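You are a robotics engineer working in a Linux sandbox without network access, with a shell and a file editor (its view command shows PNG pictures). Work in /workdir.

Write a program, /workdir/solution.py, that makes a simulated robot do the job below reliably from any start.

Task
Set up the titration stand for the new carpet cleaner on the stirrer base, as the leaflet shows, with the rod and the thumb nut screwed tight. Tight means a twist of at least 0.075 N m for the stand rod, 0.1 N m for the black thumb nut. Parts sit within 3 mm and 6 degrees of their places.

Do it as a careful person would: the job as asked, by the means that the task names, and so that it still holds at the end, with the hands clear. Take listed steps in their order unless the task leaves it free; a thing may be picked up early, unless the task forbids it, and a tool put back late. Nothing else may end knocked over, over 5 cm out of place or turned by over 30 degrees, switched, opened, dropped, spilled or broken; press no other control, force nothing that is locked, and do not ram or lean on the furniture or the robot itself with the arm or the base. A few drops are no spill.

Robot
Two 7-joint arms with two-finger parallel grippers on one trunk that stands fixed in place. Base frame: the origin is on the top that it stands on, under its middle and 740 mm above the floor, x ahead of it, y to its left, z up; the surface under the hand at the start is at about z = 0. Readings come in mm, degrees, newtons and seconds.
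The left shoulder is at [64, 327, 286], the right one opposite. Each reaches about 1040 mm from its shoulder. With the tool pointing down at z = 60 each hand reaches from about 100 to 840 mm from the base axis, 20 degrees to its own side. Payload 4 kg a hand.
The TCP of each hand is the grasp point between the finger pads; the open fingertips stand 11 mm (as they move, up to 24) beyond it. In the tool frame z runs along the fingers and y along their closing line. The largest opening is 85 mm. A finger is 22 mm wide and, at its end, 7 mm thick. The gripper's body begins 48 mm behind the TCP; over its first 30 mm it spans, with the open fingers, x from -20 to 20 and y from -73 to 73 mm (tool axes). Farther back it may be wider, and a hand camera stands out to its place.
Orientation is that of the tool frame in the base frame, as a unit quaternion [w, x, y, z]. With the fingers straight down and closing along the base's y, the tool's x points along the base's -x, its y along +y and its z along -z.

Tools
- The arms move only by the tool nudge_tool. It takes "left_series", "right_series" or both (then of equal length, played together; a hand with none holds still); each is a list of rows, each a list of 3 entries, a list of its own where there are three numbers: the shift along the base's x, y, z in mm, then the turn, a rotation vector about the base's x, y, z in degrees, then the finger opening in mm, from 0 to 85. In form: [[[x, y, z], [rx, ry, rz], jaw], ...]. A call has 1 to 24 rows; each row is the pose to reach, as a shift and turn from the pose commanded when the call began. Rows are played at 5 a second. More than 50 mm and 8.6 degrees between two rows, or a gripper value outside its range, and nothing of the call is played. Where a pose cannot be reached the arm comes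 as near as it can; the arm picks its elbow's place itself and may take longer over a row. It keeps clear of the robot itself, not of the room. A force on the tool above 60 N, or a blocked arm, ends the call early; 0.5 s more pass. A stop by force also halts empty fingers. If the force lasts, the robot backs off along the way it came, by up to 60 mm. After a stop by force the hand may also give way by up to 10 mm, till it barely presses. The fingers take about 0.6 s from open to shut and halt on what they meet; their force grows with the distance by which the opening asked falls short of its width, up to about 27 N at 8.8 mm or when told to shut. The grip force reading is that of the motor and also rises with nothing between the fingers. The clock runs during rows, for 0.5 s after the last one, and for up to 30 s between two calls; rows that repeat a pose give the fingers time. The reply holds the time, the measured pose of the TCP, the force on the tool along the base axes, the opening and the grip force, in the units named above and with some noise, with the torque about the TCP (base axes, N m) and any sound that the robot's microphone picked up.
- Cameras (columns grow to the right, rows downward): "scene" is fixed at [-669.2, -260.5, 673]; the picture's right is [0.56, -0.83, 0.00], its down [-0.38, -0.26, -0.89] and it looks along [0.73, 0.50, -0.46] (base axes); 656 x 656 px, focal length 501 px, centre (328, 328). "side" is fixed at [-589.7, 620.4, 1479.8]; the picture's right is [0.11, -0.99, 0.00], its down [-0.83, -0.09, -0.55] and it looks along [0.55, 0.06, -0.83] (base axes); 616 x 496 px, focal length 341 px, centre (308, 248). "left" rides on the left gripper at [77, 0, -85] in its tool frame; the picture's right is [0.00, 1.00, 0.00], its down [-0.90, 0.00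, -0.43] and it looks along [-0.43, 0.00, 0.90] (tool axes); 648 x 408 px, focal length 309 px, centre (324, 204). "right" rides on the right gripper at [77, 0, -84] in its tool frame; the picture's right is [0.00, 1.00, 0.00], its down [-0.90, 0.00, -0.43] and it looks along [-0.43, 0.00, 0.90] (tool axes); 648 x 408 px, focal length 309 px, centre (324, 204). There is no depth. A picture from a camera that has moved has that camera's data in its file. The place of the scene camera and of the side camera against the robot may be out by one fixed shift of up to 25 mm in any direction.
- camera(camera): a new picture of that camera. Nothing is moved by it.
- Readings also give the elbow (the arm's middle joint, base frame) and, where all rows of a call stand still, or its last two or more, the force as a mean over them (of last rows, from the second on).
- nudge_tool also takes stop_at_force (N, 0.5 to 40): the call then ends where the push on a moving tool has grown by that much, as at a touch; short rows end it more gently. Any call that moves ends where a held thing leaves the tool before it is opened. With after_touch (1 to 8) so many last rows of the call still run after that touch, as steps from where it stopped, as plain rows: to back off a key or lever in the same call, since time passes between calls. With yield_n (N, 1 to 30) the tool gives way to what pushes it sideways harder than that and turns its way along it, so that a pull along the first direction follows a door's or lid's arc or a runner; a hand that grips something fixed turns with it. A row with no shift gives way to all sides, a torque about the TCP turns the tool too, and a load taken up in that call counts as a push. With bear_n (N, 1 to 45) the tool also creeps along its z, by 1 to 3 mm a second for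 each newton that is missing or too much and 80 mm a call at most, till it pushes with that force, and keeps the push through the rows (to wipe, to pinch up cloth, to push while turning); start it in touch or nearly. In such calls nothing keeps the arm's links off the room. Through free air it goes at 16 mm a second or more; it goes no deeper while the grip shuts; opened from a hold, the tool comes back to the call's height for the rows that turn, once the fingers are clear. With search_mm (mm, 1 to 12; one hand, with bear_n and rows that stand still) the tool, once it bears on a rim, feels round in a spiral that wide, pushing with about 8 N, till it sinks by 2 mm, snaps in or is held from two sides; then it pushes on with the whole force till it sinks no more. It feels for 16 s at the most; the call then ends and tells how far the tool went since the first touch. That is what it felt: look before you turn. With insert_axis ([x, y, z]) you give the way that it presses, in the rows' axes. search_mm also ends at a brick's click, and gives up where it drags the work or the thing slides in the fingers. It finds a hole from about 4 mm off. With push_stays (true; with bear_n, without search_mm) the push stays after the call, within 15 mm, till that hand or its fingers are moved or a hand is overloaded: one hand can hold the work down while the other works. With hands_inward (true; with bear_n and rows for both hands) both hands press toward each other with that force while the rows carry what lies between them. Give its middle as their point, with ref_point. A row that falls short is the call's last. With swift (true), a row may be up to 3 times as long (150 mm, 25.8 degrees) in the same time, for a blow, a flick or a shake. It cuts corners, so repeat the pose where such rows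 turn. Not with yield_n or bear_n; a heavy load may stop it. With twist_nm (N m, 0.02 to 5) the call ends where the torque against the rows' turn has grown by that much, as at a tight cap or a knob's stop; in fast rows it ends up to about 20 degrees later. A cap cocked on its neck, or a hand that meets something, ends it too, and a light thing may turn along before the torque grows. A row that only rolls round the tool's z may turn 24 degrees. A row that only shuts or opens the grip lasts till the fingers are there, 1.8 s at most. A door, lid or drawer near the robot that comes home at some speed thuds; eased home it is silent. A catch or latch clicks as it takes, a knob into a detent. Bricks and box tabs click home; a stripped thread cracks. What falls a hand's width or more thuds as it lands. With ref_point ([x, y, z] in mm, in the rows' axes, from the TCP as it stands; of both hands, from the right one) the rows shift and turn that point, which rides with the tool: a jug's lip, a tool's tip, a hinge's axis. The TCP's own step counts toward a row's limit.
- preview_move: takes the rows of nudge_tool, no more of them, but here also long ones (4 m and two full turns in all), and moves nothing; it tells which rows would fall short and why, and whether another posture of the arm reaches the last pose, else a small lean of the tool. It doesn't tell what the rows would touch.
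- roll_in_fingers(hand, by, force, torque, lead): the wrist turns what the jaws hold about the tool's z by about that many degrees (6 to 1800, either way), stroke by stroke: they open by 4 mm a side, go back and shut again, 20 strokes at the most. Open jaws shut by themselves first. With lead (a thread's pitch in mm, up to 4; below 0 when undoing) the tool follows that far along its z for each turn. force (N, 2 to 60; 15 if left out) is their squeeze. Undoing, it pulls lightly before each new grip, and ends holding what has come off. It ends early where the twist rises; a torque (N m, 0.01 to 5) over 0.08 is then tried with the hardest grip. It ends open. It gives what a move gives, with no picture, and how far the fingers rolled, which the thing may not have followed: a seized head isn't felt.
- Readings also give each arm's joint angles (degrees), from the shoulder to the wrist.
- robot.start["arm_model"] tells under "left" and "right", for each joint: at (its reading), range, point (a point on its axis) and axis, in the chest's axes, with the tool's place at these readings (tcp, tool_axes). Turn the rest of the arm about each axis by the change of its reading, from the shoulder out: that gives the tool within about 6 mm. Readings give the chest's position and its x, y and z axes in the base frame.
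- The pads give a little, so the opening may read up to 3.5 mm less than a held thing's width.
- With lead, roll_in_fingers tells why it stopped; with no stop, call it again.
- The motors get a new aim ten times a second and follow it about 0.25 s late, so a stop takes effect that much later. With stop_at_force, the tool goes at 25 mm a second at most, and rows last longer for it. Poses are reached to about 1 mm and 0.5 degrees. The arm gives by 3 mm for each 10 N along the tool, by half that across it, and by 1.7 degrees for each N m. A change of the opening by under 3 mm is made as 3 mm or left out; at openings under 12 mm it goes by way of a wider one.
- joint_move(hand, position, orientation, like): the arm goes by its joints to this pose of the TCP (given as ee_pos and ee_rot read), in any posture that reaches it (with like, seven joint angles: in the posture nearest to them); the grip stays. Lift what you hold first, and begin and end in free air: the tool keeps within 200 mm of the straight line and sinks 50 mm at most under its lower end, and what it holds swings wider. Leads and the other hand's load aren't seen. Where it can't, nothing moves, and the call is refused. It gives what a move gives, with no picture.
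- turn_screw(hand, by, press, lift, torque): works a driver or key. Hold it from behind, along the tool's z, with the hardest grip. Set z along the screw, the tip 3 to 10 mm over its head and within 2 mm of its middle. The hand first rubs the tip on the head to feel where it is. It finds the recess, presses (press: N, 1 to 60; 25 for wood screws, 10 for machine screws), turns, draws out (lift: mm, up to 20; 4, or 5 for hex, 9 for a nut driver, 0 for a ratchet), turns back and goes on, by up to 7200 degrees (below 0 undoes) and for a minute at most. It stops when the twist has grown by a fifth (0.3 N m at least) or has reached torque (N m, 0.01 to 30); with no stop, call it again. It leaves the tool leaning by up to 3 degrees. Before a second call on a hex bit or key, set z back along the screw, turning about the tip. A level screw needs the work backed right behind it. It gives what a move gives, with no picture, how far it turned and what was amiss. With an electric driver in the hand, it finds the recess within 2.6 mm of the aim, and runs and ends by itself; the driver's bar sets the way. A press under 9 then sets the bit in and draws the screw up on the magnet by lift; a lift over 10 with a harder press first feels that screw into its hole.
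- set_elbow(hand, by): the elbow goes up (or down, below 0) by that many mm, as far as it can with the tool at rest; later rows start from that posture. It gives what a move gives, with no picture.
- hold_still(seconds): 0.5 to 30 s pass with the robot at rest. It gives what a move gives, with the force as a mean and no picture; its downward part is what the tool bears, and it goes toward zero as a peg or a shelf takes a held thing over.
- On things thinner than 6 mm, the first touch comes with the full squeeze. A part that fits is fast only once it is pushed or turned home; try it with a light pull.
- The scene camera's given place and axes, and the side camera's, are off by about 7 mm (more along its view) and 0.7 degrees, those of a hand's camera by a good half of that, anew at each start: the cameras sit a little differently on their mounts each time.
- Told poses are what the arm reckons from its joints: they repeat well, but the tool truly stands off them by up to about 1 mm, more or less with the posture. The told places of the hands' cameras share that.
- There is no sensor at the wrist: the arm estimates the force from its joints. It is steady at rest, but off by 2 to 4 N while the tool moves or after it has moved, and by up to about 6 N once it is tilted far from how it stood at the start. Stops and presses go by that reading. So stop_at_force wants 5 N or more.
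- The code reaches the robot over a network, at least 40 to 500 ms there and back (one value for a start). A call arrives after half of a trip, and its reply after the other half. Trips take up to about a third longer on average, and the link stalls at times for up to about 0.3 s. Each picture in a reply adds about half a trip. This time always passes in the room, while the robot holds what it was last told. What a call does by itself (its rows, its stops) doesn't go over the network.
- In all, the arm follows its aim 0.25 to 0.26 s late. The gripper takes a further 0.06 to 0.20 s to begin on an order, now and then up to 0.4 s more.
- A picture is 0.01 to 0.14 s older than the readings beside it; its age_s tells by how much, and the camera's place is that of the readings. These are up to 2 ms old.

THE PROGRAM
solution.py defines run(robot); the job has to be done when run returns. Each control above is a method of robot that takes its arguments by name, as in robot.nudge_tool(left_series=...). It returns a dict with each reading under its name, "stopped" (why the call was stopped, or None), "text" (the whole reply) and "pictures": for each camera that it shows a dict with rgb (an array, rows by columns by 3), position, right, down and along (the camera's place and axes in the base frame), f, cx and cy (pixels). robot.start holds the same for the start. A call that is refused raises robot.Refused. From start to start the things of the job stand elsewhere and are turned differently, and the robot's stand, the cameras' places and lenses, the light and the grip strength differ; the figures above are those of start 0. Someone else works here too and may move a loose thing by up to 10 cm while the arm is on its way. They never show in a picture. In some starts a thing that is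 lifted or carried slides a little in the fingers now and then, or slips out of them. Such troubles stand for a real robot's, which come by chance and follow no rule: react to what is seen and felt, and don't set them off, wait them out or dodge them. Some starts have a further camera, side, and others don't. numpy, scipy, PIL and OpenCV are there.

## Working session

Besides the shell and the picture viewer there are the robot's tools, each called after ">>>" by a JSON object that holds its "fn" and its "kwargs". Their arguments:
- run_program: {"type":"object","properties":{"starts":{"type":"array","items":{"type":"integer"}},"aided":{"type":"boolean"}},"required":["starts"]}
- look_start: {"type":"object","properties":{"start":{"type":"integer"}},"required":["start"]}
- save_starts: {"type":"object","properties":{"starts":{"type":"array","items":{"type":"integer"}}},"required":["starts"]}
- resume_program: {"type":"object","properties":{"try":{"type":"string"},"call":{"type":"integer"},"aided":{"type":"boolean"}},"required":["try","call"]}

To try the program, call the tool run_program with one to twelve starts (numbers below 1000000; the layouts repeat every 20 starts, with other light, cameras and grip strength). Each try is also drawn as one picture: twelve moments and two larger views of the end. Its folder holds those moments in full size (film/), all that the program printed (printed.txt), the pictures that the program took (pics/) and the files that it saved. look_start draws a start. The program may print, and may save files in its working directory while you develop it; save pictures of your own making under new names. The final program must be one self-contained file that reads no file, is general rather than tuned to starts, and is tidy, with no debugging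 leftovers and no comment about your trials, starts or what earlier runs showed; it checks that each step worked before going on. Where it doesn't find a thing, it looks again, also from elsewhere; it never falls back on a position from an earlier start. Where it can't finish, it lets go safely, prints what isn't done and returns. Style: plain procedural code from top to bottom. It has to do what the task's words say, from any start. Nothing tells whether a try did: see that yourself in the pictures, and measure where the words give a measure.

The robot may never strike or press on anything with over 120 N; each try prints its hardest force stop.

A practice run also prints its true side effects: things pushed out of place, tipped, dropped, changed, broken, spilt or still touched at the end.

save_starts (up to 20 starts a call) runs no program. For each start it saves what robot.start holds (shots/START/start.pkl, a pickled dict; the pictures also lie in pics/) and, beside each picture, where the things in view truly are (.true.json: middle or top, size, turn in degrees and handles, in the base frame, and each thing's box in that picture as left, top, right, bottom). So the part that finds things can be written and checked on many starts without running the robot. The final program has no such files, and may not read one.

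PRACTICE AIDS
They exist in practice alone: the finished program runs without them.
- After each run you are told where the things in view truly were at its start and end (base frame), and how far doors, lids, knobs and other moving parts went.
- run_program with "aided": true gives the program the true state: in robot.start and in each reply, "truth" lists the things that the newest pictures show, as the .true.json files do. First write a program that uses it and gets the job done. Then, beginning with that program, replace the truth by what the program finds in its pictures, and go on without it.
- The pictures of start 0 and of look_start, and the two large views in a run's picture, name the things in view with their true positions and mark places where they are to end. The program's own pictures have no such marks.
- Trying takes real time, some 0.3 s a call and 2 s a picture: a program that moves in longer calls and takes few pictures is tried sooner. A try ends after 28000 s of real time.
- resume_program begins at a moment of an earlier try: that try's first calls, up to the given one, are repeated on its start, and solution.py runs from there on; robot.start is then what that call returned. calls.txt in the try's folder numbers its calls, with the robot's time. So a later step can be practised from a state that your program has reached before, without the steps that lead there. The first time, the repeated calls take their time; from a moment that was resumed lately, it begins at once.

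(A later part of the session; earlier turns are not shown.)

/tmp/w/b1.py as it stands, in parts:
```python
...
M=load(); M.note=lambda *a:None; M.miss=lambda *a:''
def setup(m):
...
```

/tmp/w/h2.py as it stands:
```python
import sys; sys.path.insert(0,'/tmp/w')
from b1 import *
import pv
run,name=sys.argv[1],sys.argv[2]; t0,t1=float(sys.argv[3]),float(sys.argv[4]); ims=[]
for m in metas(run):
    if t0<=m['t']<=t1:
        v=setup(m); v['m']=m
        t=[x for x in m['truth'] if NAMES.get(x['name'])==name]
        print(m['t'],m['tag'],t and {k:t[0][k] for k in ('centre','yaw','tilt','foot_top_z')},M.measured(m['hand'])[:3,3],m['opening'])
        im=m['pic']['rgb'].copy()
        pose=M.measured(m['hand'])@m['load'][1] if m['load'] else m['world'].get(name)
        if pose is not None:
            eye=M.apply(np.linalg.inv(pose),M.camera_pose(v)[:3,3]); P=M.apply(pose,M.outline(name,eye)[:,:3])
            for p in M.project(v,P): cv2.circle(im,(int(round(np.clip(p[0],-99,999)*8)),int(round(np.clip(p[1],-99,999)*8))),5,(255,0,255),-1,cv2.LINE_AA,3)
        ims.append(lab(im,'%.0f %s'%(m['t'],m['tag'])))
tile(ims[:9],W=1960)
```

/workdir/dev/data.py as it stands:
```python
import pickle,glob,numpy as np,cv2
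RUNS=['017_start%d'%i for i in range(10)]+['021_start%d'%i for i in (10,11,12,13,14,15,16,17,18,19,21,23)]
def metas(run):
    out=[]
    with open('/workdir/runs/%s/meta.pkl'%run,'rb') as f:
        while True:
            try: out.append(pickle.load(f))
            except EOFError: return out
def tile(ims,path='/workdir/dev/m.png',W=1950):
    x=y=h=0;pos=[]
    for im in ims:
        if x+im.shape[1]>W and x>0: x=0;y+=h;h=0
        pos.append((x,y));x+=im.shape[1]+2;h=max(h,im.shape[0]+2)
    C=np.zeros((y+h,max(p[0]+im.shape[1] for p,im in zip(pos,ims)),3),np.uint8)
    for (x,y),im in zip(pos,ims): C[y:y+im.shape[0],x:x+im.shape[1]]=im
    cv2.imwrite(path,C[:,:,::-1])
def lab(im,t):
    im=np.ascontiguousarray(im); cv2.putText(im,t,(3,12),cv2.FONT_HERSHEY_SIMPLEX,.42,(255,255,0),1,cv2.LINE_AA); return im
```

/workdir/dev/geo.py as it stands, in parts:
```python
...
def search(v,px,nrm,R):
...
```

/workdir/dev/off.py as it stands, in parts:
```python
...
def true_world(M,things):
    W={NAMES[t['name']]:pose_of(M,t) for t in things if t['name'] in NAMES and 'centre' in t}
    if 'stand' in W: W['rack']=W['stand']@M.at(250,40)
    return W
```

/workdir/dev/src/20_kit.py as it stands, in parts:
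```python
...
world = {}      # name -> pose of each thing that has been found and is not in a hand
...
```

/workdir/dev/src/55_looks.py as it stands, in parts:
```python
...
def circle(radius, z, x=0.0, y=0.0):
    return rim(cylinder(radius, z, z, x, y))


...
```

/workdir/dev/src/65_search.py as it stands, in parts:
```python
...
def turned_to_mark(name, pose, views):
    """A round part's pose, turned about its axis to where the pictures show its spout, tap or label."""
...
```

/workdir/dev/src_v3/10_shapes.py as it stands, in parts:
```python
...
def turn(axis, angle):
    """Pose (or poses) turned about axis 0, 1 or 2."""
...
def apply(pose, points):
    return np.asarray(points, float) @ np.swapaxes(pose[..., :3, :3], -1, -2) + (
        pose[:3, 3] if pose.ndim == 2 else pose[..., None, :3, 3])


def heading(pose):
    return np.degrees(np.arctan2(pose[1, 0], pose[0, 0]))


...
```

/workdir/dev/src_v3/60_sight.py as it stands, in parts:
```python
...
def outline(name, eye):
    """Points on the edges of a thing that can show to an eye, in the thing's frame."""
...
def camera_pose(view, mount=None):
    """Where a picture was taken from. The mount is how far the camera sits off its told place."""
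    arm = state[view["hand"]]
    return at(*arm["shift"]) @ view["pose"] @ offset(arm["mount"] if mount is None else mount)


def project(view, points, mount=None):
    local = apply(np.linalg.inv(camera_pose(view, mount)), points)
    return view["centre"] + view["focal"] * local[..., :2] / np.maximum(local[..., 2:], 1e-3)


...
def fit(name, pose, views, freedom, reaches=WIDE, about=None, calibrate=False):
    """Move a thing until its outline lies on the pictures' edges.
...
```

```bash
cd /workdir; grep -H " hold " runs/02[2-9]_*/log.txt | awk '{t=$NF; if (t>=2 && t<60) print}' | cut -c6-170; echo; python3 - <<'E'
import glob,re
for f in sorted(glob.glob('/workdir/runs/02[2-9]_*/log.txt')):
    prev={}
    for l in open(f):
        m=re.search(r'hold (.*?) (nan|0\.\d\d) op ([\d.]+) \[(.*?)\] err \[(.*?)\] yaw (\S+) tilt (\d+)',l)
        if ' plan ' in l: prev={}
        if not m: continue
        n=m[1]; d=[float(x) for x in m[4].split()]; e=[float(x) for x in m[5].split()]; y=float(m[6])
        if int(m[7])>60: prev={}; continue
        dy=(y-prev.get(n,y)+180)%360-180
        if abs(d[2])>4.5 or abs(e[2])>4.5 or abs(dy)>4: print(f[14:-8],l.strip()[:130],'dyaw',dy)
        prev[n]=y
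E
grep -A14 "1465.7   arrival" runs/029_start32/log.txt | cut -c1-200;  grep -B5 "1465.7   arrival" runs/029_start32/log.txt | cut -c1-200
```

```text
025_start16/log.txt: 188.5     hold beaker 0.09 op 60.0 [ 0.  -0.6 -2. ] err [ 0.3  3.  15.5] yaw 5 tilt 2
025_start16/log.txt: 195.5     hold beaker 0.03 op 60.0 [ 0.  -0.5 -2.3] err [ 3.   1.5 14.6] yaw 5 tilt 2
025_start2/log.txt: 266.2     hold stir bar nan op 8.5 [0. 0. 0.] err [-0.  -0.6  0. ] yaw 180 tilt 2
025_start2/log.txt: 268.4     hold stir bar nan op 8.5 [0. 0. 0.] err [-0.  -0.8  0.4] yaw -179 tilt 2
025_start2/log.txt: 272.8     hold stir bar nan op 8.5 [-0.  0. -0.] err [ 0.8 -0.7 -0.2] yaw 180 tilt 2
026_start5/log.txt: 622.3     hold electrode head 0.35 op 58.1 [ 0.  0. -0.] err [-0.   0.3  6.1] yaw 1 tilt 4
028_start30/log.txt: 793.4     hold stir bar 0.35 op 8.4 [-0.  0. -0.] err [ 0.1 -1.1  0.1] yaw 180 tilt 2
028_start30/log.txt: 797.2     hold stir bar 0.35 op 8.4 [0. 0. 0.] err [-0.9 -0.6  0.2] yaw 180 tilt 2
028_start30/log.txt: 803.9     hold stir bar 0.35 op 8.4 [ 0. -0.  0.] err [-1.  -0.8 -0.2] yaw 180 tilt 2
029_start26/log.txt: 665.6     hold beaker 0.35 op 59.3 [-0. -0. -0.] err [ 1.6 -1.   9.1] yaw -1 tilt 5
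029_start26/log.txt: 677.5     hold beaker 0.35 op 59.3 [-0. -0.  0.] err [ 2.1 -0.5  8.5] yaw -1 tilt 5
029_start26/log.txt: 997.7     hold beaker 0.35 op 59.3 [-0.  0.  0.] err [0.6 0.5 6.9] yaw -0 tilt 4
029_start26/log.txt:1009.9     hold beaker 0.35 op 59.3 [-0. -0. -0.] err [0.2 0.4 6.6] yaw 0 tilt 4
029_start26/log.txt:1231.5     hold stir bar 0.35 op 8.4 [-0.  0.  0.] err [-1.2 -0.1 -0. ] yaw 0 tilt 2
029_start26/log.txt:1235.0     hold stir bar 0.35 op 8.4 [0. 0. 0.] err [-1.1  0.5  0.5] yaw 0 tilt 2
029_start26/log.txt:1246.6     hold stir bar 0.35 op 8.4 [0. 0. 0.] err [-1.6 -0.7 -0.3] yaw -0 tilt 2

022_start5 802.5     hold thumb nut 0.62 op 28.9 [-0.  -0.2 -0.7] err [ 0.4 -0.  -0.2] yaw -166 tilt 0 dyaw 10.0
025_start16 188.5     hold beaker 0.09 op 60.0 [ 0.  -0.6 -2. ] err [ 0.3  3.  15.5] yaw 5 tilt 2 dyaw 4.0
025_start16 195.5     hold beaker 0.03 op 60.0 [ 0.  -0.5 -2.3] err [ 3.   1.5 14.6] yaw 5 tilt 2 dyaw 0.0
025_start16 205.4     hold beaker 0.14 op 60.0 [-0.  -0.1 -1. ] err [ 2.5  1.2 15.2] yaw 5 tilt 1 dyaw 0.0
025_start5 236.6     hold temperature probe 0.62 op 13.7 [-0.  1. -0.] err [-0.   1.  -1.4] yaw -19 tilt 0 dyaw -19.0
025_start5 307.8     hold temperature probe 0.60 op 13.3 [ 0.   0.8 -0.5] err [-0.7  0.6 -0.9] yaw -12 tilt 0 dyaw 6.0
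026_start0 241.9     hold stand rod 0.73 op 5.5 [-0.   0.2 -0.9] err [-0.1  0.2 45.1] yaw 6 tilt 0 dyaw 6.0
026_start0 369.7     hold pH electrode 0.64 op 17.2 [ 0.   0.1 -4.3] err [-0.6  0.3 -0.6] yaw -14 tilt 0 dyaw -14.0
026_start5 622.3     hold electrode head 0.35 op 58.1 [ 0.  0. -0.] err [-0.   0.3  6.1] yaw 1 tilt 4 dyaw 1.0
027_start0 460.4     hold long red spacer 0.76 op 23.6 [ 0.   0.3 -7.5] err [-1.1  0.5 -0.5] yaw -67 tilt 1 dyaw -3.0
027_start0 475.0     hold long red spacer 0.50 op 23.6 [ 0.  -0.1  5.2] err [-1.5  0.1  4.3] yaw -68 tilt 0 dyaw -1.0
027_start3 714.0     hold short black spacer 0.63 op 22.4 [-0.  -0.   1.4] err [1.  1.1 1.2] yaw 79 tilt 1 dyaw -16.0
027_start8 499.7     hold long red spacer 0.77 op 23.6 [0.  0.3 1.4] err [0.7 0.3 0.5] yaw -8 tilt 1 dyaw 5.0
028_start26 478.4     hold long red spacer 0.58 op 23.9 [-0.  -0.1 -5.5] err [ 0.7  0.2 -0.1] yaw 90 tilt 1 dyaw 0.0
028_start26 1030.7     hold burette 0.69 op 12.2 [0.  0.1 0.3] err [ 0.1 -0.7 -0.2] yaw 15 tilt 0 dyaw 15.0
028_start28 526.1     hold long red spacer 0.64 op 23.8 [0.  0.2 2.8] err [-0.3  0.6  1.3] yaw -7 tilt 1 dyaw 6.0
028_start30 1058.3     hold pH electrode 0.43 op 17.2 [ 0.  -0.6 -6.7] err [-1.4 -0.4 -6.9] yaw 0 tilt 0 dyaw 0.0
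029_start26 665.6     hold beaker 0.35 op 59.3 [-0. -0. -0.] err [ 1.6 -1.   9.1] yaw -1 tilt 5 dyaw -1.0
029_start26 677.5     hold beaker 0.35 op 59.3 [-0. -0.  0.] err [ 2.1 -0.5  8.5] yaw -1 tilt 5 dyaw 0.0
029_start26 997.7     hold beaker 0.35 op 59.3 [-0.  0.  0.] err [0.6 0.5 6.9] yaw -0 tilt 4 dyaw 0.0
029_start26 1009.9     hold beaker 0.35 op 59.3 [-0. -0. -0.] err [0.2 0.4 6.6] yaw 0 tilt 4 dyaw 0.0
029_start26 1799.2     hold short black spacer 0.64 op 23.2 [ 0.  -1.1  1. ] err [ 0.9 -0.6  0.7] yaw -60 tilt 0 dyaw 12.0
1465.7   arrival right 4.304011006607379 0.31175396605551914 None time_s: 1465.7
left_ee_pos: [-46.6, 579.1, 399.2]
left_ee_rot: [0.001, 0.553, 0.833, -0.001]
left_ft_force: [1.7, 0.3, -0.7]
left_mean force: [1.72, 0.31, -0.69]
left_ft_torque: [-0.11, 0.13, 0.04]
left_opening: 29.9
left_grasp_force: 0.1
left_joint angles: [-108.1, -6.0, 4.6, 95.2, 0.5, 90.9, -0.3]
left_elbow: [68.1, 287.2, 704.1]
right_ee_pos: [393.1, 180.0, 221.5]
right_ee_rot: [-0.045, 0.387, 
1465.7 TROUBLE burette arm the right hand did not get where it was sent
1501.5     down 1.1 [0. 0.] lag [-0.1  0.1] [0.6 0.4] [-0.4, 2.1, 0.1] stopped in row 24 (right hand): the force on the tool change
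1504.8 plan burette arm left tilt 0.0 cost 2.8 (0, 6) 48 [0. 0.]
1435.3     hold burette arm 0.85 op 29.9 [0.  0.1 0. ] err [-0.3 -0.  -0.2] yaw 0 tilt 0
1448.1     hold burette arm 0.58 op 29.9 [ 0.  -0.3  0.9] err [-1.2  1.6  1.3] yaw -0 tilt 0
1448.1     stand 0.87 [0.7 0.3] -0.31
1448.1     recognise electrode head 0.81 err [0.  0.1 0. ] yaw -1 tilt 0
1463.8     down 1.4 [0. 0.] lag [-0.6 -0. ] [-0.5  0.6] [-1.1, 1.0, 6.7] None
1465.7   arrival right 4.304011006607379 0.31175396605551914 None time_s: 1465.7
```

```bash
cd /tmp/w; python3 h2.py 029_start28 "stand rod" 280 470 | cut -c1-150
```

```text
296.8 look_from: {'centre': [290.0, 219.0, 6.0], 'yaw': -171.0, 'tilt': 90, 'foot_top_z': [-2.0, 14.0]} [249.45 205.82 135.  ] 0.0
303.9 look_from: {'centre': [290.0, 219.0, 6.0], 'yaw': -171.0, 'tilt': 90, 'foot_top_z': [-2.0, 14.0]} [301.05 180.12 135.6 ] 0.0
311.9 look_from: {'centre': [290.0, 219.0, 6.0], 'yaw': -171.0, 'tilt': 90, 'foot_top_z': [-2.0, 14.0]} [325.95 231.92 135.2 ] 0.0
319.0 look_from: {'centre': [290.0, 219.0, 6.0], 'yaw': -171.0, 'tilt': 90, 'foot_top_z': [-2.0, 14.0]} [274.85 257.42 135.3 ] 0.0
330.7 pick:stand rod {'centre': [290.0, 219.0, 6.0], 'yaw': -171.0, 'tilt': 90, 'foot_top_z': [-2.0, 14.0]} [299.35 163.52 136.4 ] 20.2
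346.7 look_from: {'centre': [290.0, 219.0, 6.0], 'yaw': -171.0, 'tilt': 90, 'foot_top_z': [-2.0, 14.0]} [301.75 206.12 288.4 ] 20.2
354.2 look_from: {'centre': [290.0, 219.0, 6.0], 'yaw': -171.0, 'tilt': 90, 'foot_top_z': [-2.0, 14.0]} [362.35 184.42 288.8 ] 20.2
362.0 look_from: {'centre': [290.0, 219.0, 6.0], 'yaw': -171.0, 'tilt': 90, 'foot_top_z': [-2.0, 14.0]} [384.85 244.52 288.3 ] 20.2
369.6 look_from: {'centre': [290.0, 219.0, 6.0], 'yaw': -171.0, 'tilt': 90, 'foot_top_z': [-2.0, 14.0]} [324.35 267.12 288.5 ] 20.2
386.0 look_from: {'centre': [290.0, 219.0, 6.0], 'yaw': -171.0, 'tilt': 90, 'foot_top_z': [-2.0, 14.0]} [339.25 141.02 168.9 ] 20.2
393.4 look_from: {'centre': [290.0, 219.0, 6.0], 'yaw': -171.0, 'tilt': 90, 'foot_top_z': [-2.0, 14.0]} [389.65 112.72 168.9 ] 20.2
400.1 look_from: {'centre': [290.0, 219.0, 6.0], 'yaw': -171.0, 'tilt': 90, 'foot_top_z': [-2.0, 14.0]} [417.85 162.92 168.2 ] 20.2
407.4 look_from: {'centre': [290.0, 219.0, 6.0], 'yaw': -171.0, 'tilt': 90, 'foot_top_z': [-2.0, 14.0]} [367.85 191.82 168.4 ] 20.2
421.1 pick:stand rod {'centre': [290.0, 219.0, 6.0], 'yaw': -171.0, 'tilt': 90, 'foot_top_z': [-2.0, 14.0]} [294.85 202.92 136.1 ] 29.9
429.0 look_from: {'centre': [290.0, 219.0, 6.0], 'yaw': -171.0, 'tilt': 90, 'foot_top_z': [-2.0, 14.0]} [249.55 204.02 254.4 ] 29.9
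436.6 look_from: {'centre': [290.0, 219.0, 6.0], 'yaw': -171.0, 'tilt': 90, 'foot_top_z': [-2.0, 14.0]} [307.55 176.62 254.3 ] 29.9
444.6 look_from: {'centre': [290.0, 219.0, 6.0], 'yaw': -171.0, 'tilt': 90, 'foot_top_z': [-2.0, 14.0]} [335.55 234.32 254.  ] 29.9
452.1 look_from: {'centre': [290.0, 219.0, 6.0], 'yaw': -171.0, 'tilt': 90, 'foot_top_z': [-2.0, 14.0]} [276.65 262.32 254.2 ] 29.9
469.9 look_from: {'centre': [290.0, 219.0, 6.0], 'yaw': -171.0, 'tilt': 90, 'foot_top_z': [-2.0, 14.0]} [256.05 206.02 134.9 ] 29.9
```

View /workdir/dev/m.png

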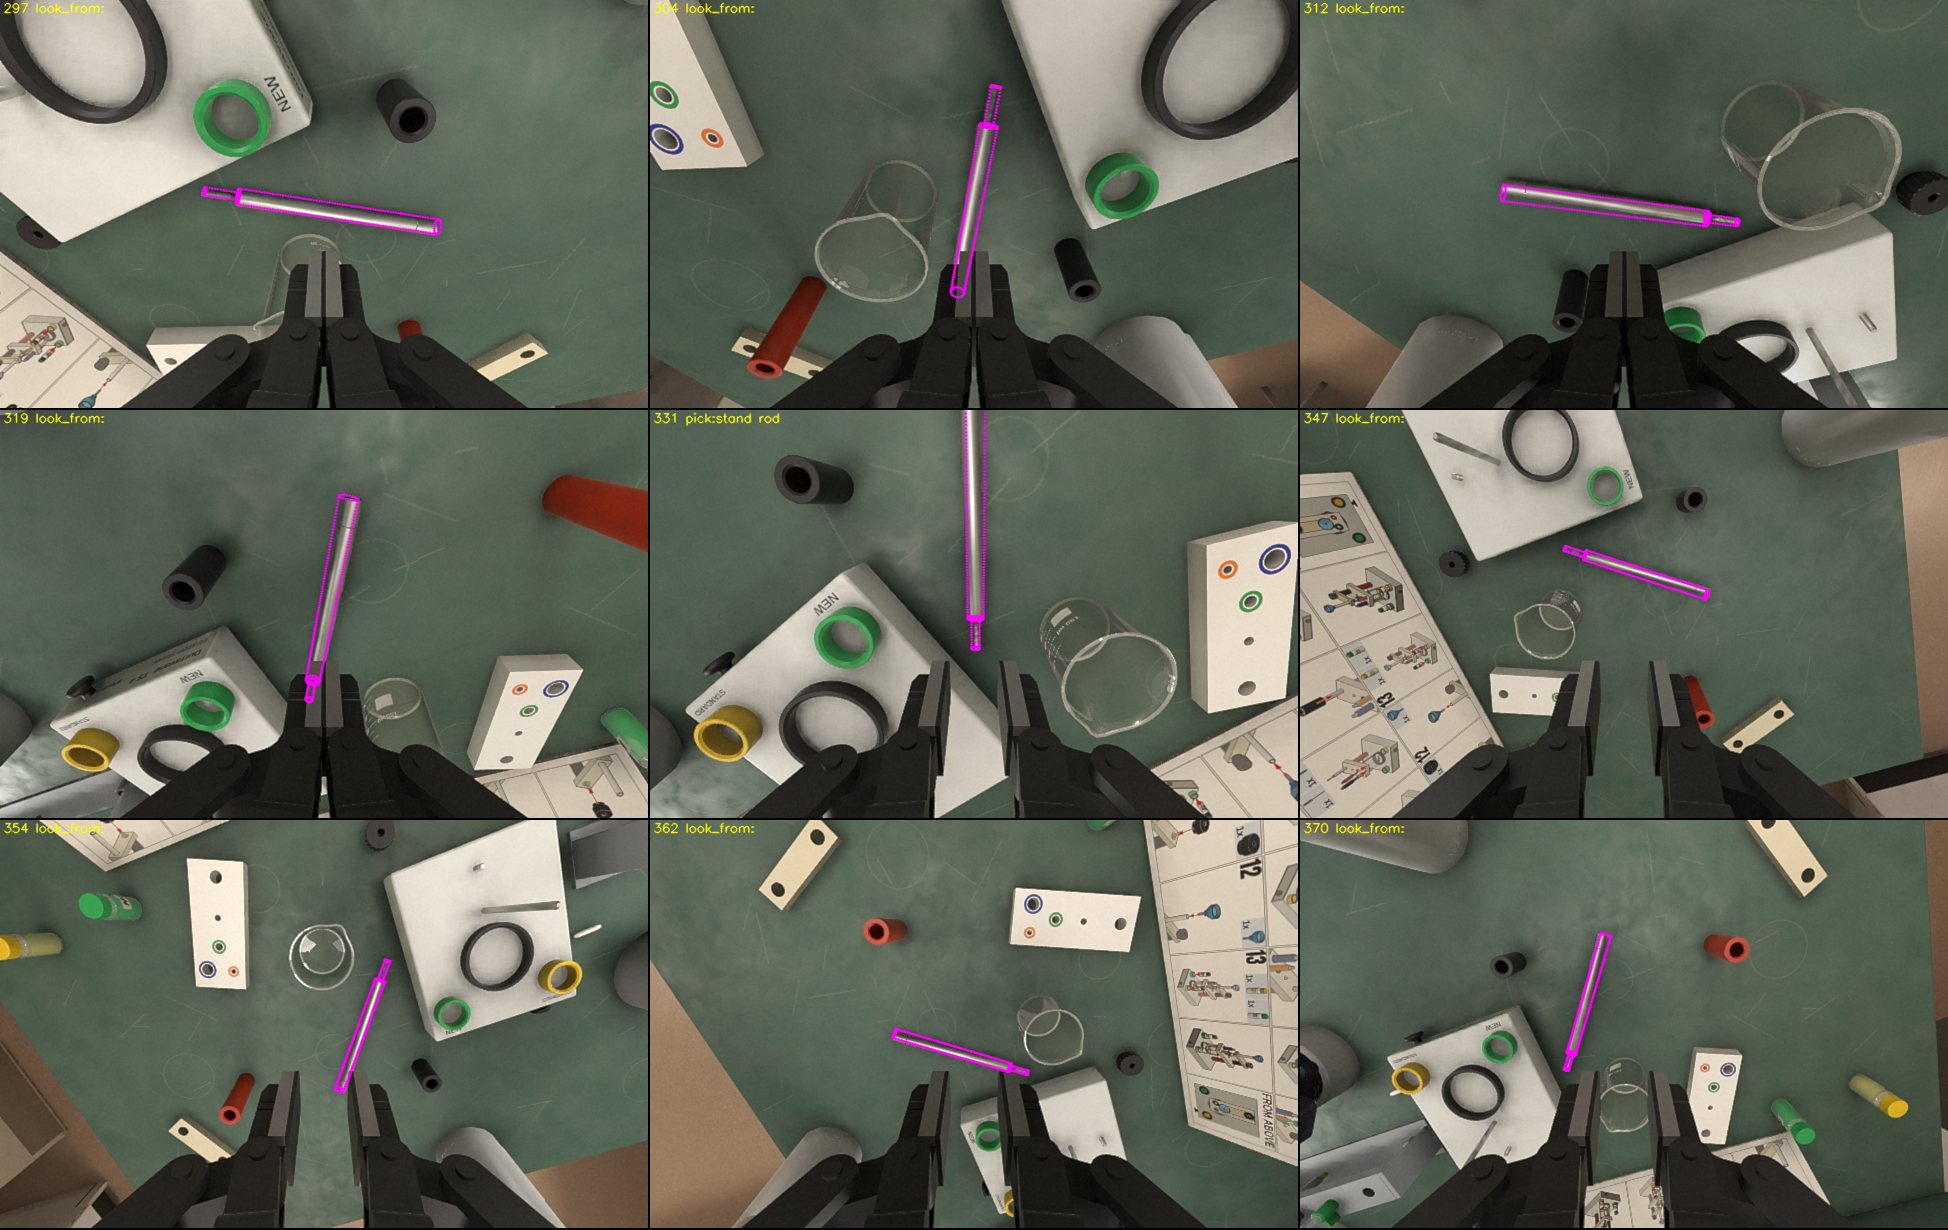

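```bash
cd /tmp/w; grep "recognise stand rod" /workdir/runs/029_start28/log.txt | cut -c1-100 | tail -11; grep -h " hold " /workdir/runs/029_start3[29]/log.txt | grep -A2 "tilt [6-9][0-9]" | grep -v "tilt [6-9][0-9]" | cut -c1-130; cat > tw.py <<'E'
from b1 import *
import pv
ims=[]
for run in ['029_start32','029_start39']:
    ms=[m for m in metas(run) if m['tag'].startswith('look_from') and 'short black spacer' in m['seated'] and 'burette' not in m['seated'] and 'burette' in m['world'] and m['world']['burette'][2,3]>100][:4]
    views=[setup(m) for m in ms]
    W={}
    for m in ms: W.update(true_world(M,m['truth']))
    T=W['burette']; P=M.world['burette']
    for d in (-20,-10,0,10,20):
        P0=P@M.turn(2,float(d))
        a=M.turned_to_mark('burette',P0,views); b,s=M.fit('burette',a,views,(1,1,0,0,0,8),M.NARROW); c,s2=M.fit('burette',P0,views,(1,1,0,0,0,8))
        print(run,d,*['%.1f'%M.heading(np.linalg.inv(T)@x) for x in (a,b,c)],s,s2)
    for v,m in zip(views,ms):
        v['m']=m; c=M.project(v,M.apply(T,[0,8,45])); x,y=int(c[0]),int(c[1])
        im=cv2.resize(m['pic']['rgb'][y-40:y+40,x-40:x+40],None,fx=6,fy=6,interpolation=cv2.INTER_CUBIC)
        for p in (M.project(v,M.apply(T,M.outline('burette',M.apply(np.linalg.inv(T),M.camera_pose(v)[:3,3]))[:,:3]))-[x-40,y-40]+.5)*6-.5: cv2.circle(im,(int(p[0]),int(p[1])),1,(255,0,255),-1)
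        ims.append(im)
tile(ims,W=1940)
E
python3 tw.py
```

```text
 421.1     recognise stand rod 0.46 err [-10.2  91.1   8.7] yaw -91 tilt 90
 504.5     recognise stand rod 0.49 err [-7.3 91.   8. ] yaw 87 tilt 90
 587.7     recognise stand rod 0.52 err [-7.1 91.3  8. ] yaw 87 tilt 90
 591.3     recognise stand rod 0.45 err [-10.6  90.    8. ] yaw 89 tilt 90
 676.7     recognise stand rod 0.43 err [-8.7 90.8  8.3] yaw -92 tilt 90
 761.0     recognise stand rod 0.41 err [-9.  90.7  8.3] yaw -91 tilt 90
 844.9     recognise stand rod 0.49 err [-9.7 90.5  8. ] yaw 89 tilt 90
 929.2     recognise stand rod 0.45 err [-8.3 91.1  8.1] yaw -92 tilt 90
1013.6     recognise stand rod 0.43 err [-9.4 91.2  8.9] yaw -92 tilt 90
1098.0     recognise stand rod 0.45 err [-9.8 90.8  8.1] yaw -91 tilt 90
1182.7     recognise stand rod 0.49 err [-9.4 90.9  8. ] yaw 89 tilt 90
1138.3     hold temperature probe 0.55 op 13.6 [-0.   0.5  1.1] err [-0.  -0.5 -1.7] yaw 92 tilt 1
1178.9     hold temperature probe 0.57 op 13.6 [ 0.  -0.6  0. ] err [-0.   0.7 -0. ] yaw 93 tilt 0
--
2258.9     hold funnel 0.40 op 34.8 [-0.  -0.9 -0.2] err [-0.   0.3  0.6] yaw -47 tilt 1
2334.0     hold yellow vial 0.69 op 24.9 [ 0.  -0.8 -0. ] err [-1.   1.3  0. ] yaw 8 tilt 0
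--
2451.5     hold yellow vial 0.64 op 24.9 [-0.  -0.1  0. ] err [-0.8 -0.8 -0.7] yaw -6 tilt 1
2464.7     hold yellow vial 0.66 op 24.9 [-0.   0.4  0.1] err [-0.8 -1.  -0.2] yaw -5 tilt 1
--
1448.1     hold temperature probe 0.81 op 13.6 [-0.   0.  -0.2] err [ 0.8 -0.3 -1.1] yaw 18 tilt 0
1503.6     hold pH electrode 0.65 op 17.6 [ 0.  -0.8 -0. ] err [ 0.8  0.4 -0.1] yaw 0 tilt 0
029_start32 -20 5.7 1.0 0.4 0.8143431 0.8093607
029_start32 -10 5.7 1.0 0.6 0.8143431 0.8104599
029_start32 0 5.7 1.0 0.9 0.8143431 0.8140598
029_start32 10 5.7 1.0 1.2 0.8143431 0.8193289
029_start32 20 5.7 1.0 1.7 0.8143431 0.8175634
029_start39 -20 2.3 -1.4 -1.9 0.8092289 0.8088711
029_start39 -10 3.5 -1.5 -1.5 0.8114072 0.8124965
029_start39 0 2.3 -1.4 -1.2 0.8092289 0.8129727
029_start39 10 3.5 -1.5 -0.7 0.8114072 0.81186956
029_start39 20 2.3 -1.4 0.1 0.8092289 0.813853
```

View /workdir/dev/m.png

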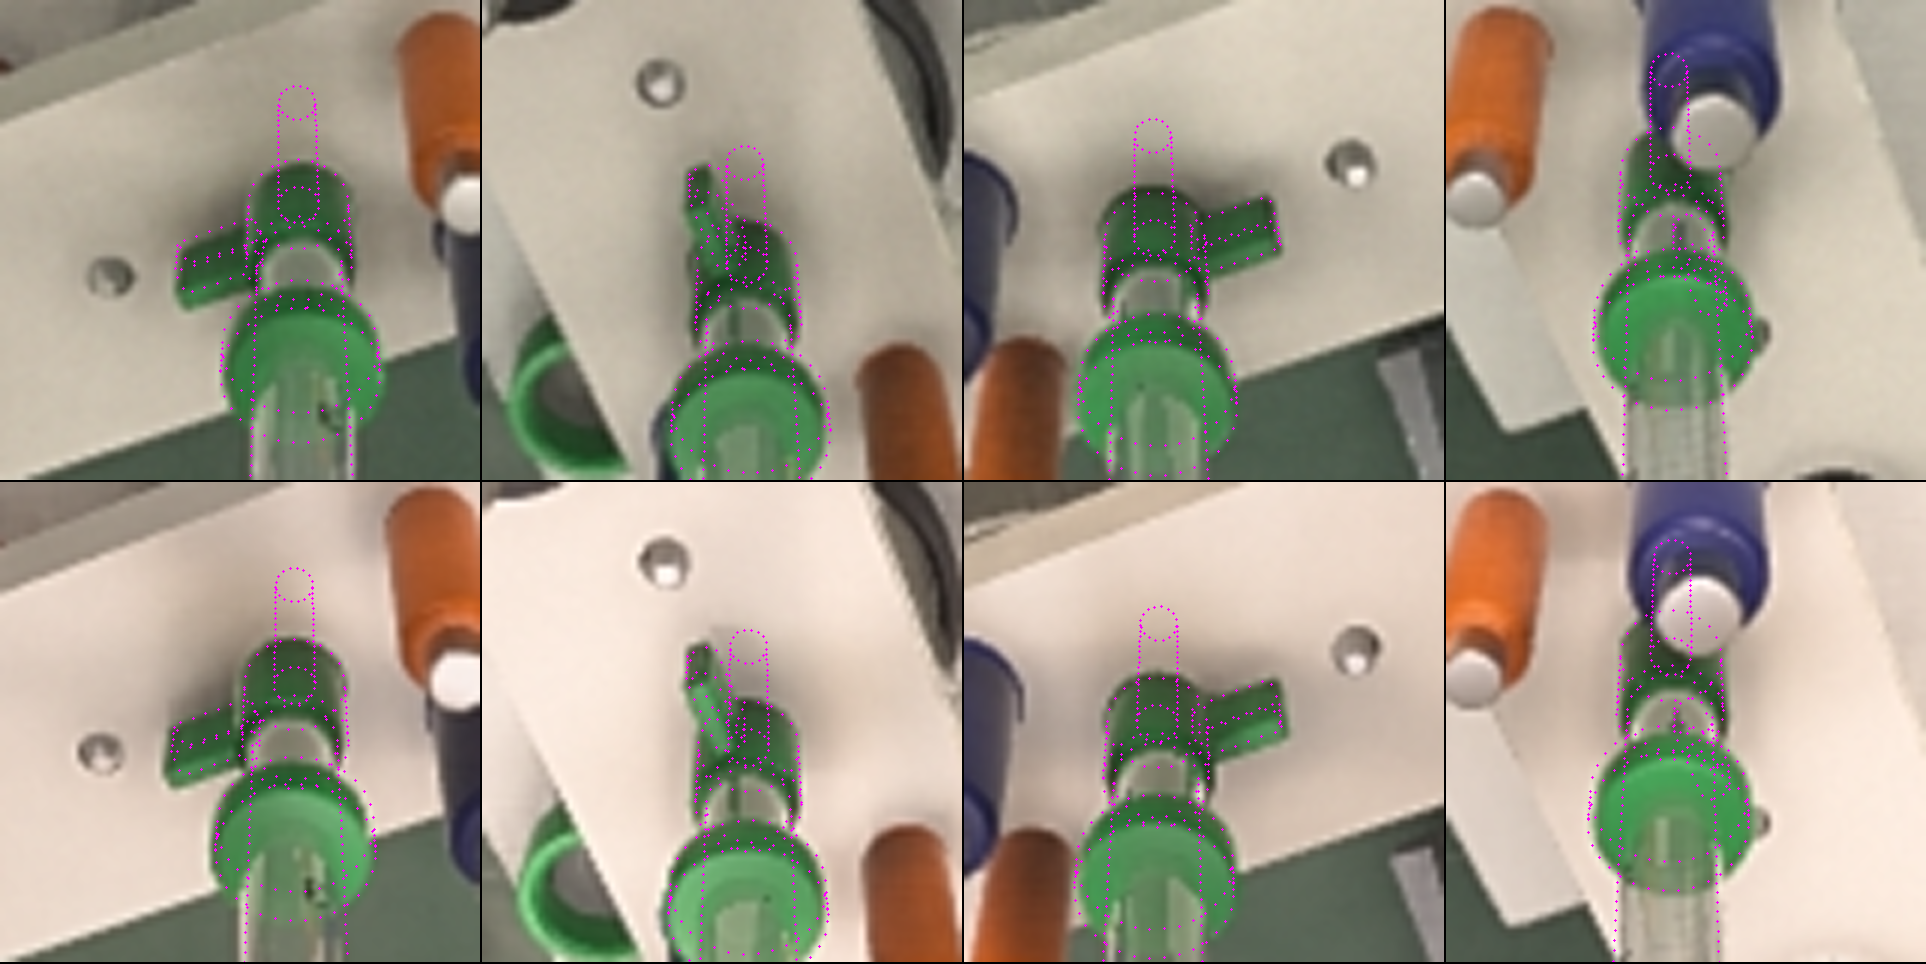

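```bash
cd /workdir; wc -l dev/src/*; cat dev/build.sh dev/drop.sh; cat /tmp/w/ed.py; cat dev/src/10_shapes.py dev/src/20_kit.py
```

```text
  136 dev/src/10_shapes.py
  114 dev/src/20_kit.py
  123 dev/src/30_body.py
  199 dev/src/40_move.py
  118 dev/src/50_plan.py
  113 dev/src/55_looks.py
  162 dev/src/60_sight.py
  106 dev/src/65_search.py
  195 dev/src/70_survey.py
  156 dev/src/80_job.py
   49 dev/src/82_screw.py
  117 dev/src/84_bar.py
  108 dev/src/86_run.py
   25 dev/src/90_dev.py
 1721 total
#!/bin/sh
# build.sh [final]
if [ "$1" = final ]; then
  cat /workdir/dev/src/[1-8]*.py | grep -v '# dev$' > /workdir/solution.py
else
  cat /workdir/dev/src/*.py > /workdir/solution.py
fi
python3 -m py_compile /workdir/solution.py; wc -l /workdir/solution.py
#!/bin/sh
sh /workdir/dev/build.sh; sed "s/DROPLIST/$1/; s/DROPCOUNT/$2/" /workdir/dev/exp_drop.py >> /workdir/solution.py; python3 -m py_compile /workdir/solution.py
def sub(f,a,b,n=1):
    p='/workdir/dev/src/'+f; s=open(p).read(); assert s.count(a)>=1,(f,a)
    if n==1: assert s.count(a)==1,(f,a,s.count(a))
    open(p,'w').write(s.replace(a,b))
def between(f,a,b,new):
    p='/workdir/dev/src/'+f; s=open(p).read(); i=s.index(a); j=s.index(b,i) if b else len(s)
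    open(p,'w').write(s[:i]+new+s[j:])
"""Set up the titration stand on the stirrer base, as the leaflet shows.

Lengths are in mm, angles in degrees, poses are 4 x 4 matrices in the robot's base frame.
A thing's own frame has its origin under its middle, with z up. The stand's frame has x to
the right and y to the back, as seen from the front of the stirrer base.
"""
import heapq

import cv2
import numpy as np
from scipy.spatial.transform import Rotation

HANDS = ("left", "right")
UP = np.array([0.0, 0.0, 1.0])


class Trouble(Exception):
    """A step did not work out."""


# ---------------------------------------------------------------- poses and solids

def turn(axis, angle):
    """Pose (or poses) turned about axis 0, 1 or 2."""
    a = np.radians(angle)
    pose = np.zeros(np.shape(a) + (4, 4)) + np.eye(4)
    i, j = (axis + 1) % 3, (axis + 2) % 3
    pose[..., i, i] = pose[..., j, j] = np.cos(a)
    pose[..., j, i] = np.sin(a)
    pose[..., i, j] = -np.sin(a)
    return pose


def at(x=0.0, y=0.0, z=0.0, yaw=0.0):
    pose = turn(2, yaw)
    pose[:3, 3] = x, y, z
    return pose


def offset(change):
    """The pose for a shift and a rotation vector."""
    pose = at(*change[:3])
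    pose[:3, :3] = cv2.Rodrigues(np.radians(np.array(change[3:6], float)))[0]
    return pose


def raised(pose, height):
    return at(z=height) @ pose


def apply(pose, points):
    return np.asarray(points, float) @ np.swapaxes(pose[..., :3, :3], -1, -2) + (
        pose[:3, 3] if pose.ndim == 2 else pose[..., None, :3, 3])


def heading(pose):
    return np.degrees(np.arctan2(pose[1, 0], pose[0, 0]))


def is_lying(pose):
    return bool(pose[2, 2] < 0.7)


def wrapped(angles):
    return (angles + 180) % 360 - 180


def step_between(start, end):
    """The shift and the rotation vector that lead from one pose to another."""
    return end[:3, 3] - start[:3, 3], Rotation.from_matrix(end[:3, :3] @ start[:3, :3].T).as_rotvec(degrees=True)


def apart(one, another):
    """The distance and the angle between two poses."""
    return np.linalg.norm(step_between(one, another), axis=1)


def unit(vectors):
    return vectors / (np.linalg.norm(vectors, axis=-1, keepdims=True) + 1e-9)


def box(width, depth, bottom, top, x=0.0, y=0.0, corner=0.0, wall=0.0):
    """A solid: its centre's pose, half sizes, corner radius and, for a tube, wall thickness."""
    return at(x, y, (bottom + top) / 2), np.array([width, depth, top - bottom]) / 2, corner, wall


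def cylinder(radius, bottom, top, x=0.0, y=0.0, wall=0.0):
    return box(2 * radius, 2 * radius, bottom, top, x, y, radius, wall)


def link(start, end, radius):
    """A cylinder between two points."""
    start, end = np.asarray(start, float), np.asarray(end, float)
    pose = at(*start)
    pose[:3, :3] = Rotation.align_vectors([unit(end - start)], [UP])[0].as_matrix()
    return placed(pose, [cylinder(radius, 0, np.linalg.norm(end - start))])[0]


def placed(pose, solids):
    return [(pose @ solid[0],) + solid[1:] for solid in solids]


def distance(points, solids, limit=100.0):
    """Signed distance from each point to the nearest solid, up to the limit."""
    flat = points.reshape(-1, 3)
    nearest = np.full(len(flat), limit)
    low, high = flat.min(0) - limit, flat.max(0) + limit
    for pose, half, corner, wall in solids:
        reach = np.abs(pose[:3, :3]) @ half
        if np.any(pose[:3, 3] + reach < low) or np.any(pose[:3, 3] - reach > high):
            continue
        x, y, z = np.abs(pose[:3, :3].T @ (flat - pose[:3, 3]).T) - (half - [corner, corner, 0])[:, None]
        side = np.sqrt(np.maximum(x, 0) ** 2 + np.maximum(y, 0) ** 2) + np.minimum(np.maximum(x, y), 0) - corner
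        if wall:
            side = np.abs(side + wall / 2) - wall / 2
        outside = np.sqrt(np.maximum(side, 0) ** 2 + np.maximum(z, 0) ** 2)
        np.minimum(nearest, outside + np.minimum(np.maximum(side, z), 0), out=nearest)
    return nearest.reshape(points.shape[:-1])


def clearance(poses, balls, solids):
    """Least gap between the solids and the balls (x, y, z, radius), for each pose of the balls."""
    return (distance(apply(poses, balls[:, :3]), solids) - balls[:, 3]).min(-1)


def balls_of(solids):
    """Balls that roughly fill the solids."""
    balls = []
    for pose, half, _, _ in solids:
        radius = min(half.min(), 12.0)
        steps = [np.linspace(radius - h, h - radius, int(np.ceil((h - radius) / max(radius, 6))) + 1) for h in half]
        centres = apply(pose, np.stack(np.meshgrid(*steps), -1).reshape(-1, 3))
        balls.append(np.c_[centres, np.full(len(centres), radius)])
    return np.vstack(balls)


# ---------------------------------------------------------------- the kit

ROD_Y, RING_Y, BURETTE_Y = 70.35, -19.9, -1.7
CUP_X, CUP_Y = 58.0, -62.9
DECK = 45.0
RACK_TOP = 94.0
ROOM_BEHIND = 400.0
THREAD = 6.0        # how far over its seat a screwed part stands before it is turned

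STAND = [box(160, 190, 0, DECK),
         cylinder(35, DECK, DECK + 13, y=RING_Y, wall=5),
         cylinder(17.1, DECK, DECK + 17, CUP_X, CUP_Y, wall=3),
         cylinder(17.1, DECK, DECK + 17, -CUP_X, CUP_Y, wall=3),
         cylinder(3, DECK, 151, y=29.1),
         cylinder(3, DECK, DECK + 13, y=ROD_Y),
         box(26, 14, 8, 36, 50, -102)]
RACK = [box(260, 40, 0, RACK_TOP), box(260, 60, 0, 6)]
LEAFLET = [box(420, 193, 0, 6, y=96.5)] + placed(turn(0, -27.0), [box(420, 120, 0, 297, y=60)])
# In the stand's frame: the wall behind it, and the corner beyond the rack, where other things are kept.
BOUNDS = [box(4000, 400, 0, 2000, y=ROOM_BEHIND + 200), box(400, 200, 0, 190, x=660, y=ROOM_BEHIND - 100)]
VIAL = dict(solids=[cylinder(12.5, 1, 46.7), cylinder(11.5, 52.7, 66)],
            width=25, grips=[(0, 48)], lying=[(25, 46), (25, 10)], same=(0,))

# For each part, in the leaflet's order:
#   solids; width between the fingers; grips, as (y, z) in the part, the best first;
#   lying: the grips for when it has fallen over, as (width, z);
#   closing: the directions in which the fingers may close, if not any;
#   seat: its place on the stand; on: the part that carries it, if not the stand itself;
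#   same: the turns about its z that leave it looking the same, if not any;
#   slot: its place in the rack; torque: how hard it is screwed down.
PARTS = {
    "stand rod": dict(
        solids=[cylinder(6, 0, 157), cylinder(3, 157, 182)],
        width=12, grips=[(0, 137)], lying=[(12, 105), (12, 145), (12, 60), (12, 12)],
        seat=at(0, ROD_Y, DECK), slot=at(-100, 0, 6), torque=0.11),
    "long red spacer": dict(
        solids=[cylinder(11.9, 0, 81.3)],
        width=23.5, grips=[(0, 68)], lying=[(23.5, 68), (23.5, 40), (23.5, 8)],
        seat=at(0, ROD_Y, DECK)),
    "beaker": dict(
        solids=[cylinder(30, 0, 81, wall=2)],
        width=60, grips=[(0, 70)], lying=[(60, 65), (60, 40), (60, 12)],
        closing=np.array([0, 1, 2, 5, 6, 7, 8, 9, 12, 13]) * 360 / 14,
        seat=at(0, RING_Y, DECK), same=(0,)),
    "stir bar": dict(
        solids=[box(29, 8, 0, 8, corner=4)],
        width=8, grips=[(0, 4)], closing=(0, 180),
        seat=at(0, RING_Y, DECK + 4), same=(0, 180)),
    "electrode head": dict(
        solids=[box(58.2, 135.3, 0, 20.3)],
        width=58, grips=[(26, 10), (12, 10), (0, 10), (-15, 10)], closing=(90, 270),
        seat=at(0, 18.75, 126), same=(0,)),
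    "temperature probe": dict(
        solids=[cylinder(2, 0, 82), cylinder(6.7, 82, 120.5), cylinder(3.6, 120.5, 128.7)],
        width=14, grips=[(0, 108)], lying=[(14, 106), (14, 118), (14, 86)],
        seat=at(15.6, -28.8, 66), on="electrode head", slot=at(100, 0, 14)),
    "pH electrode": dict(
        solids=[cylinder(6, 0, 85), cylinder(8.6, 85, 123), cylinder(4.8, 123, 134)],
        width=17.6, grips=[(0, 112)], lying=[(17.6, 110), (17.6, 121), (12, 65), (12, 20)],
        seat=at(-14.3, -28.3, 62), on="electrode head", slot=at(50, 0, 10)),
    "short black spacer": dict(
        solids=[cylinder(11.9, 0, 49)],
        width=23.5, grips=[(0, 36)], lying=[(23.5, 36), (23.5, 8)],
        seat=at(0, ROD_Y, 146)),
    "burette": dict(
        solids=[cylinder(3, 0, 37), cylinder(7.4, 37, 55), cylinder(10.1, 77.7, 84.6), box(3.9, 12, 40, 49, y=12.3),
                cylinder(5.9, 55, 164)],
        width=12, grips=[(0, 146)], lying=[(12, 105), (12, 130), (12, 157)],
        seat=at(0, BURETTE_Y, 110), on="electrode head", same=(0,), slot=at(-50, 0, 58)),
    "burette arm": dict(
        solids=[box(30, 102, 0, 12)],
        width=30, grips=[(0, 6), (14, 6), (-14, 6), (28, 6), (-28, 6)], closing=(90, 270),
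        seat=at(0, 34.35, 195), on="electrode head", same=(0, 180)),
    "thumb nut": dict(
        solids=[cylinder(14.9, 0, 20.2)],
        width=29.5, grips=[(0, 18), (0, 25)], lying=[(29.5, 16)],
        seat=at(0, ROD_Y, 207), torque=0.14),
    "funnel": dict(
        solids=[cylinder(3, 0, 20), cylinder(11, 20, 39), cylinder(18.2, 38.6, 48.1)],
        width=36, grips=[(0, 44)], lying=[(36, 44)],
        seat=at(0, BURETTE_Y, 254), on="electrode head", slot=at(0, 0, 74)),
    "yellow vial": dict(**VIAL, seat=at(CUP_X, CUP_Y, DECK)),
    "green vial": dict(**VIAL, seat=at(-CUP_X, CUP_Y, DECK)),
}
VIALS = ["yellow vial", "green vial"]
SHAPES = {"stand": STAND, "rack": RACK, "leaflet": LEAFLET, **{name: part["solids"] for name, part in PARTS.items()}}

# What the program knows at the moment.
world = {}      # name -> pose of each thing that has been found and is not in a hand
seated = []     # the parts that are on the stand
lost = []       # the things that have to be looked for; their poses are only guesses
mishaps = []    # hand and tool pose of each grip that has gone wrong
state = {}      # the robot, its last readings, and for each hand its aim, jaw, load and calibration


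def height_of(name):
    return max(pose[2, 3] + half[2] for pose, half, _, _ in SHAPES[name])


def middle_of(name):
    return apply(world[name], [0, 0, height_of(name) / 2])


def seat_of(name):
    carrier = PARTS[name].get("on")
    if carrier in seated:
        return world[carrier] @ np.linalg.inv(PARTS[carrier]["seat"]) @ PARTS[name]["seat"]
    return world["stand"] @ PARTS[name]["seat"]


def turned_like(name, pose, model):
    """Of the poses in which a part looks the same, the one that is turned most like the model."""
    yaw = heading(np.linalg.inv(pose) @ model)
    return pose @ turn(2, min(PARTS[name].get("same", [yaw]), key=lambda same: abs(wrapped(same - yaw))))
```

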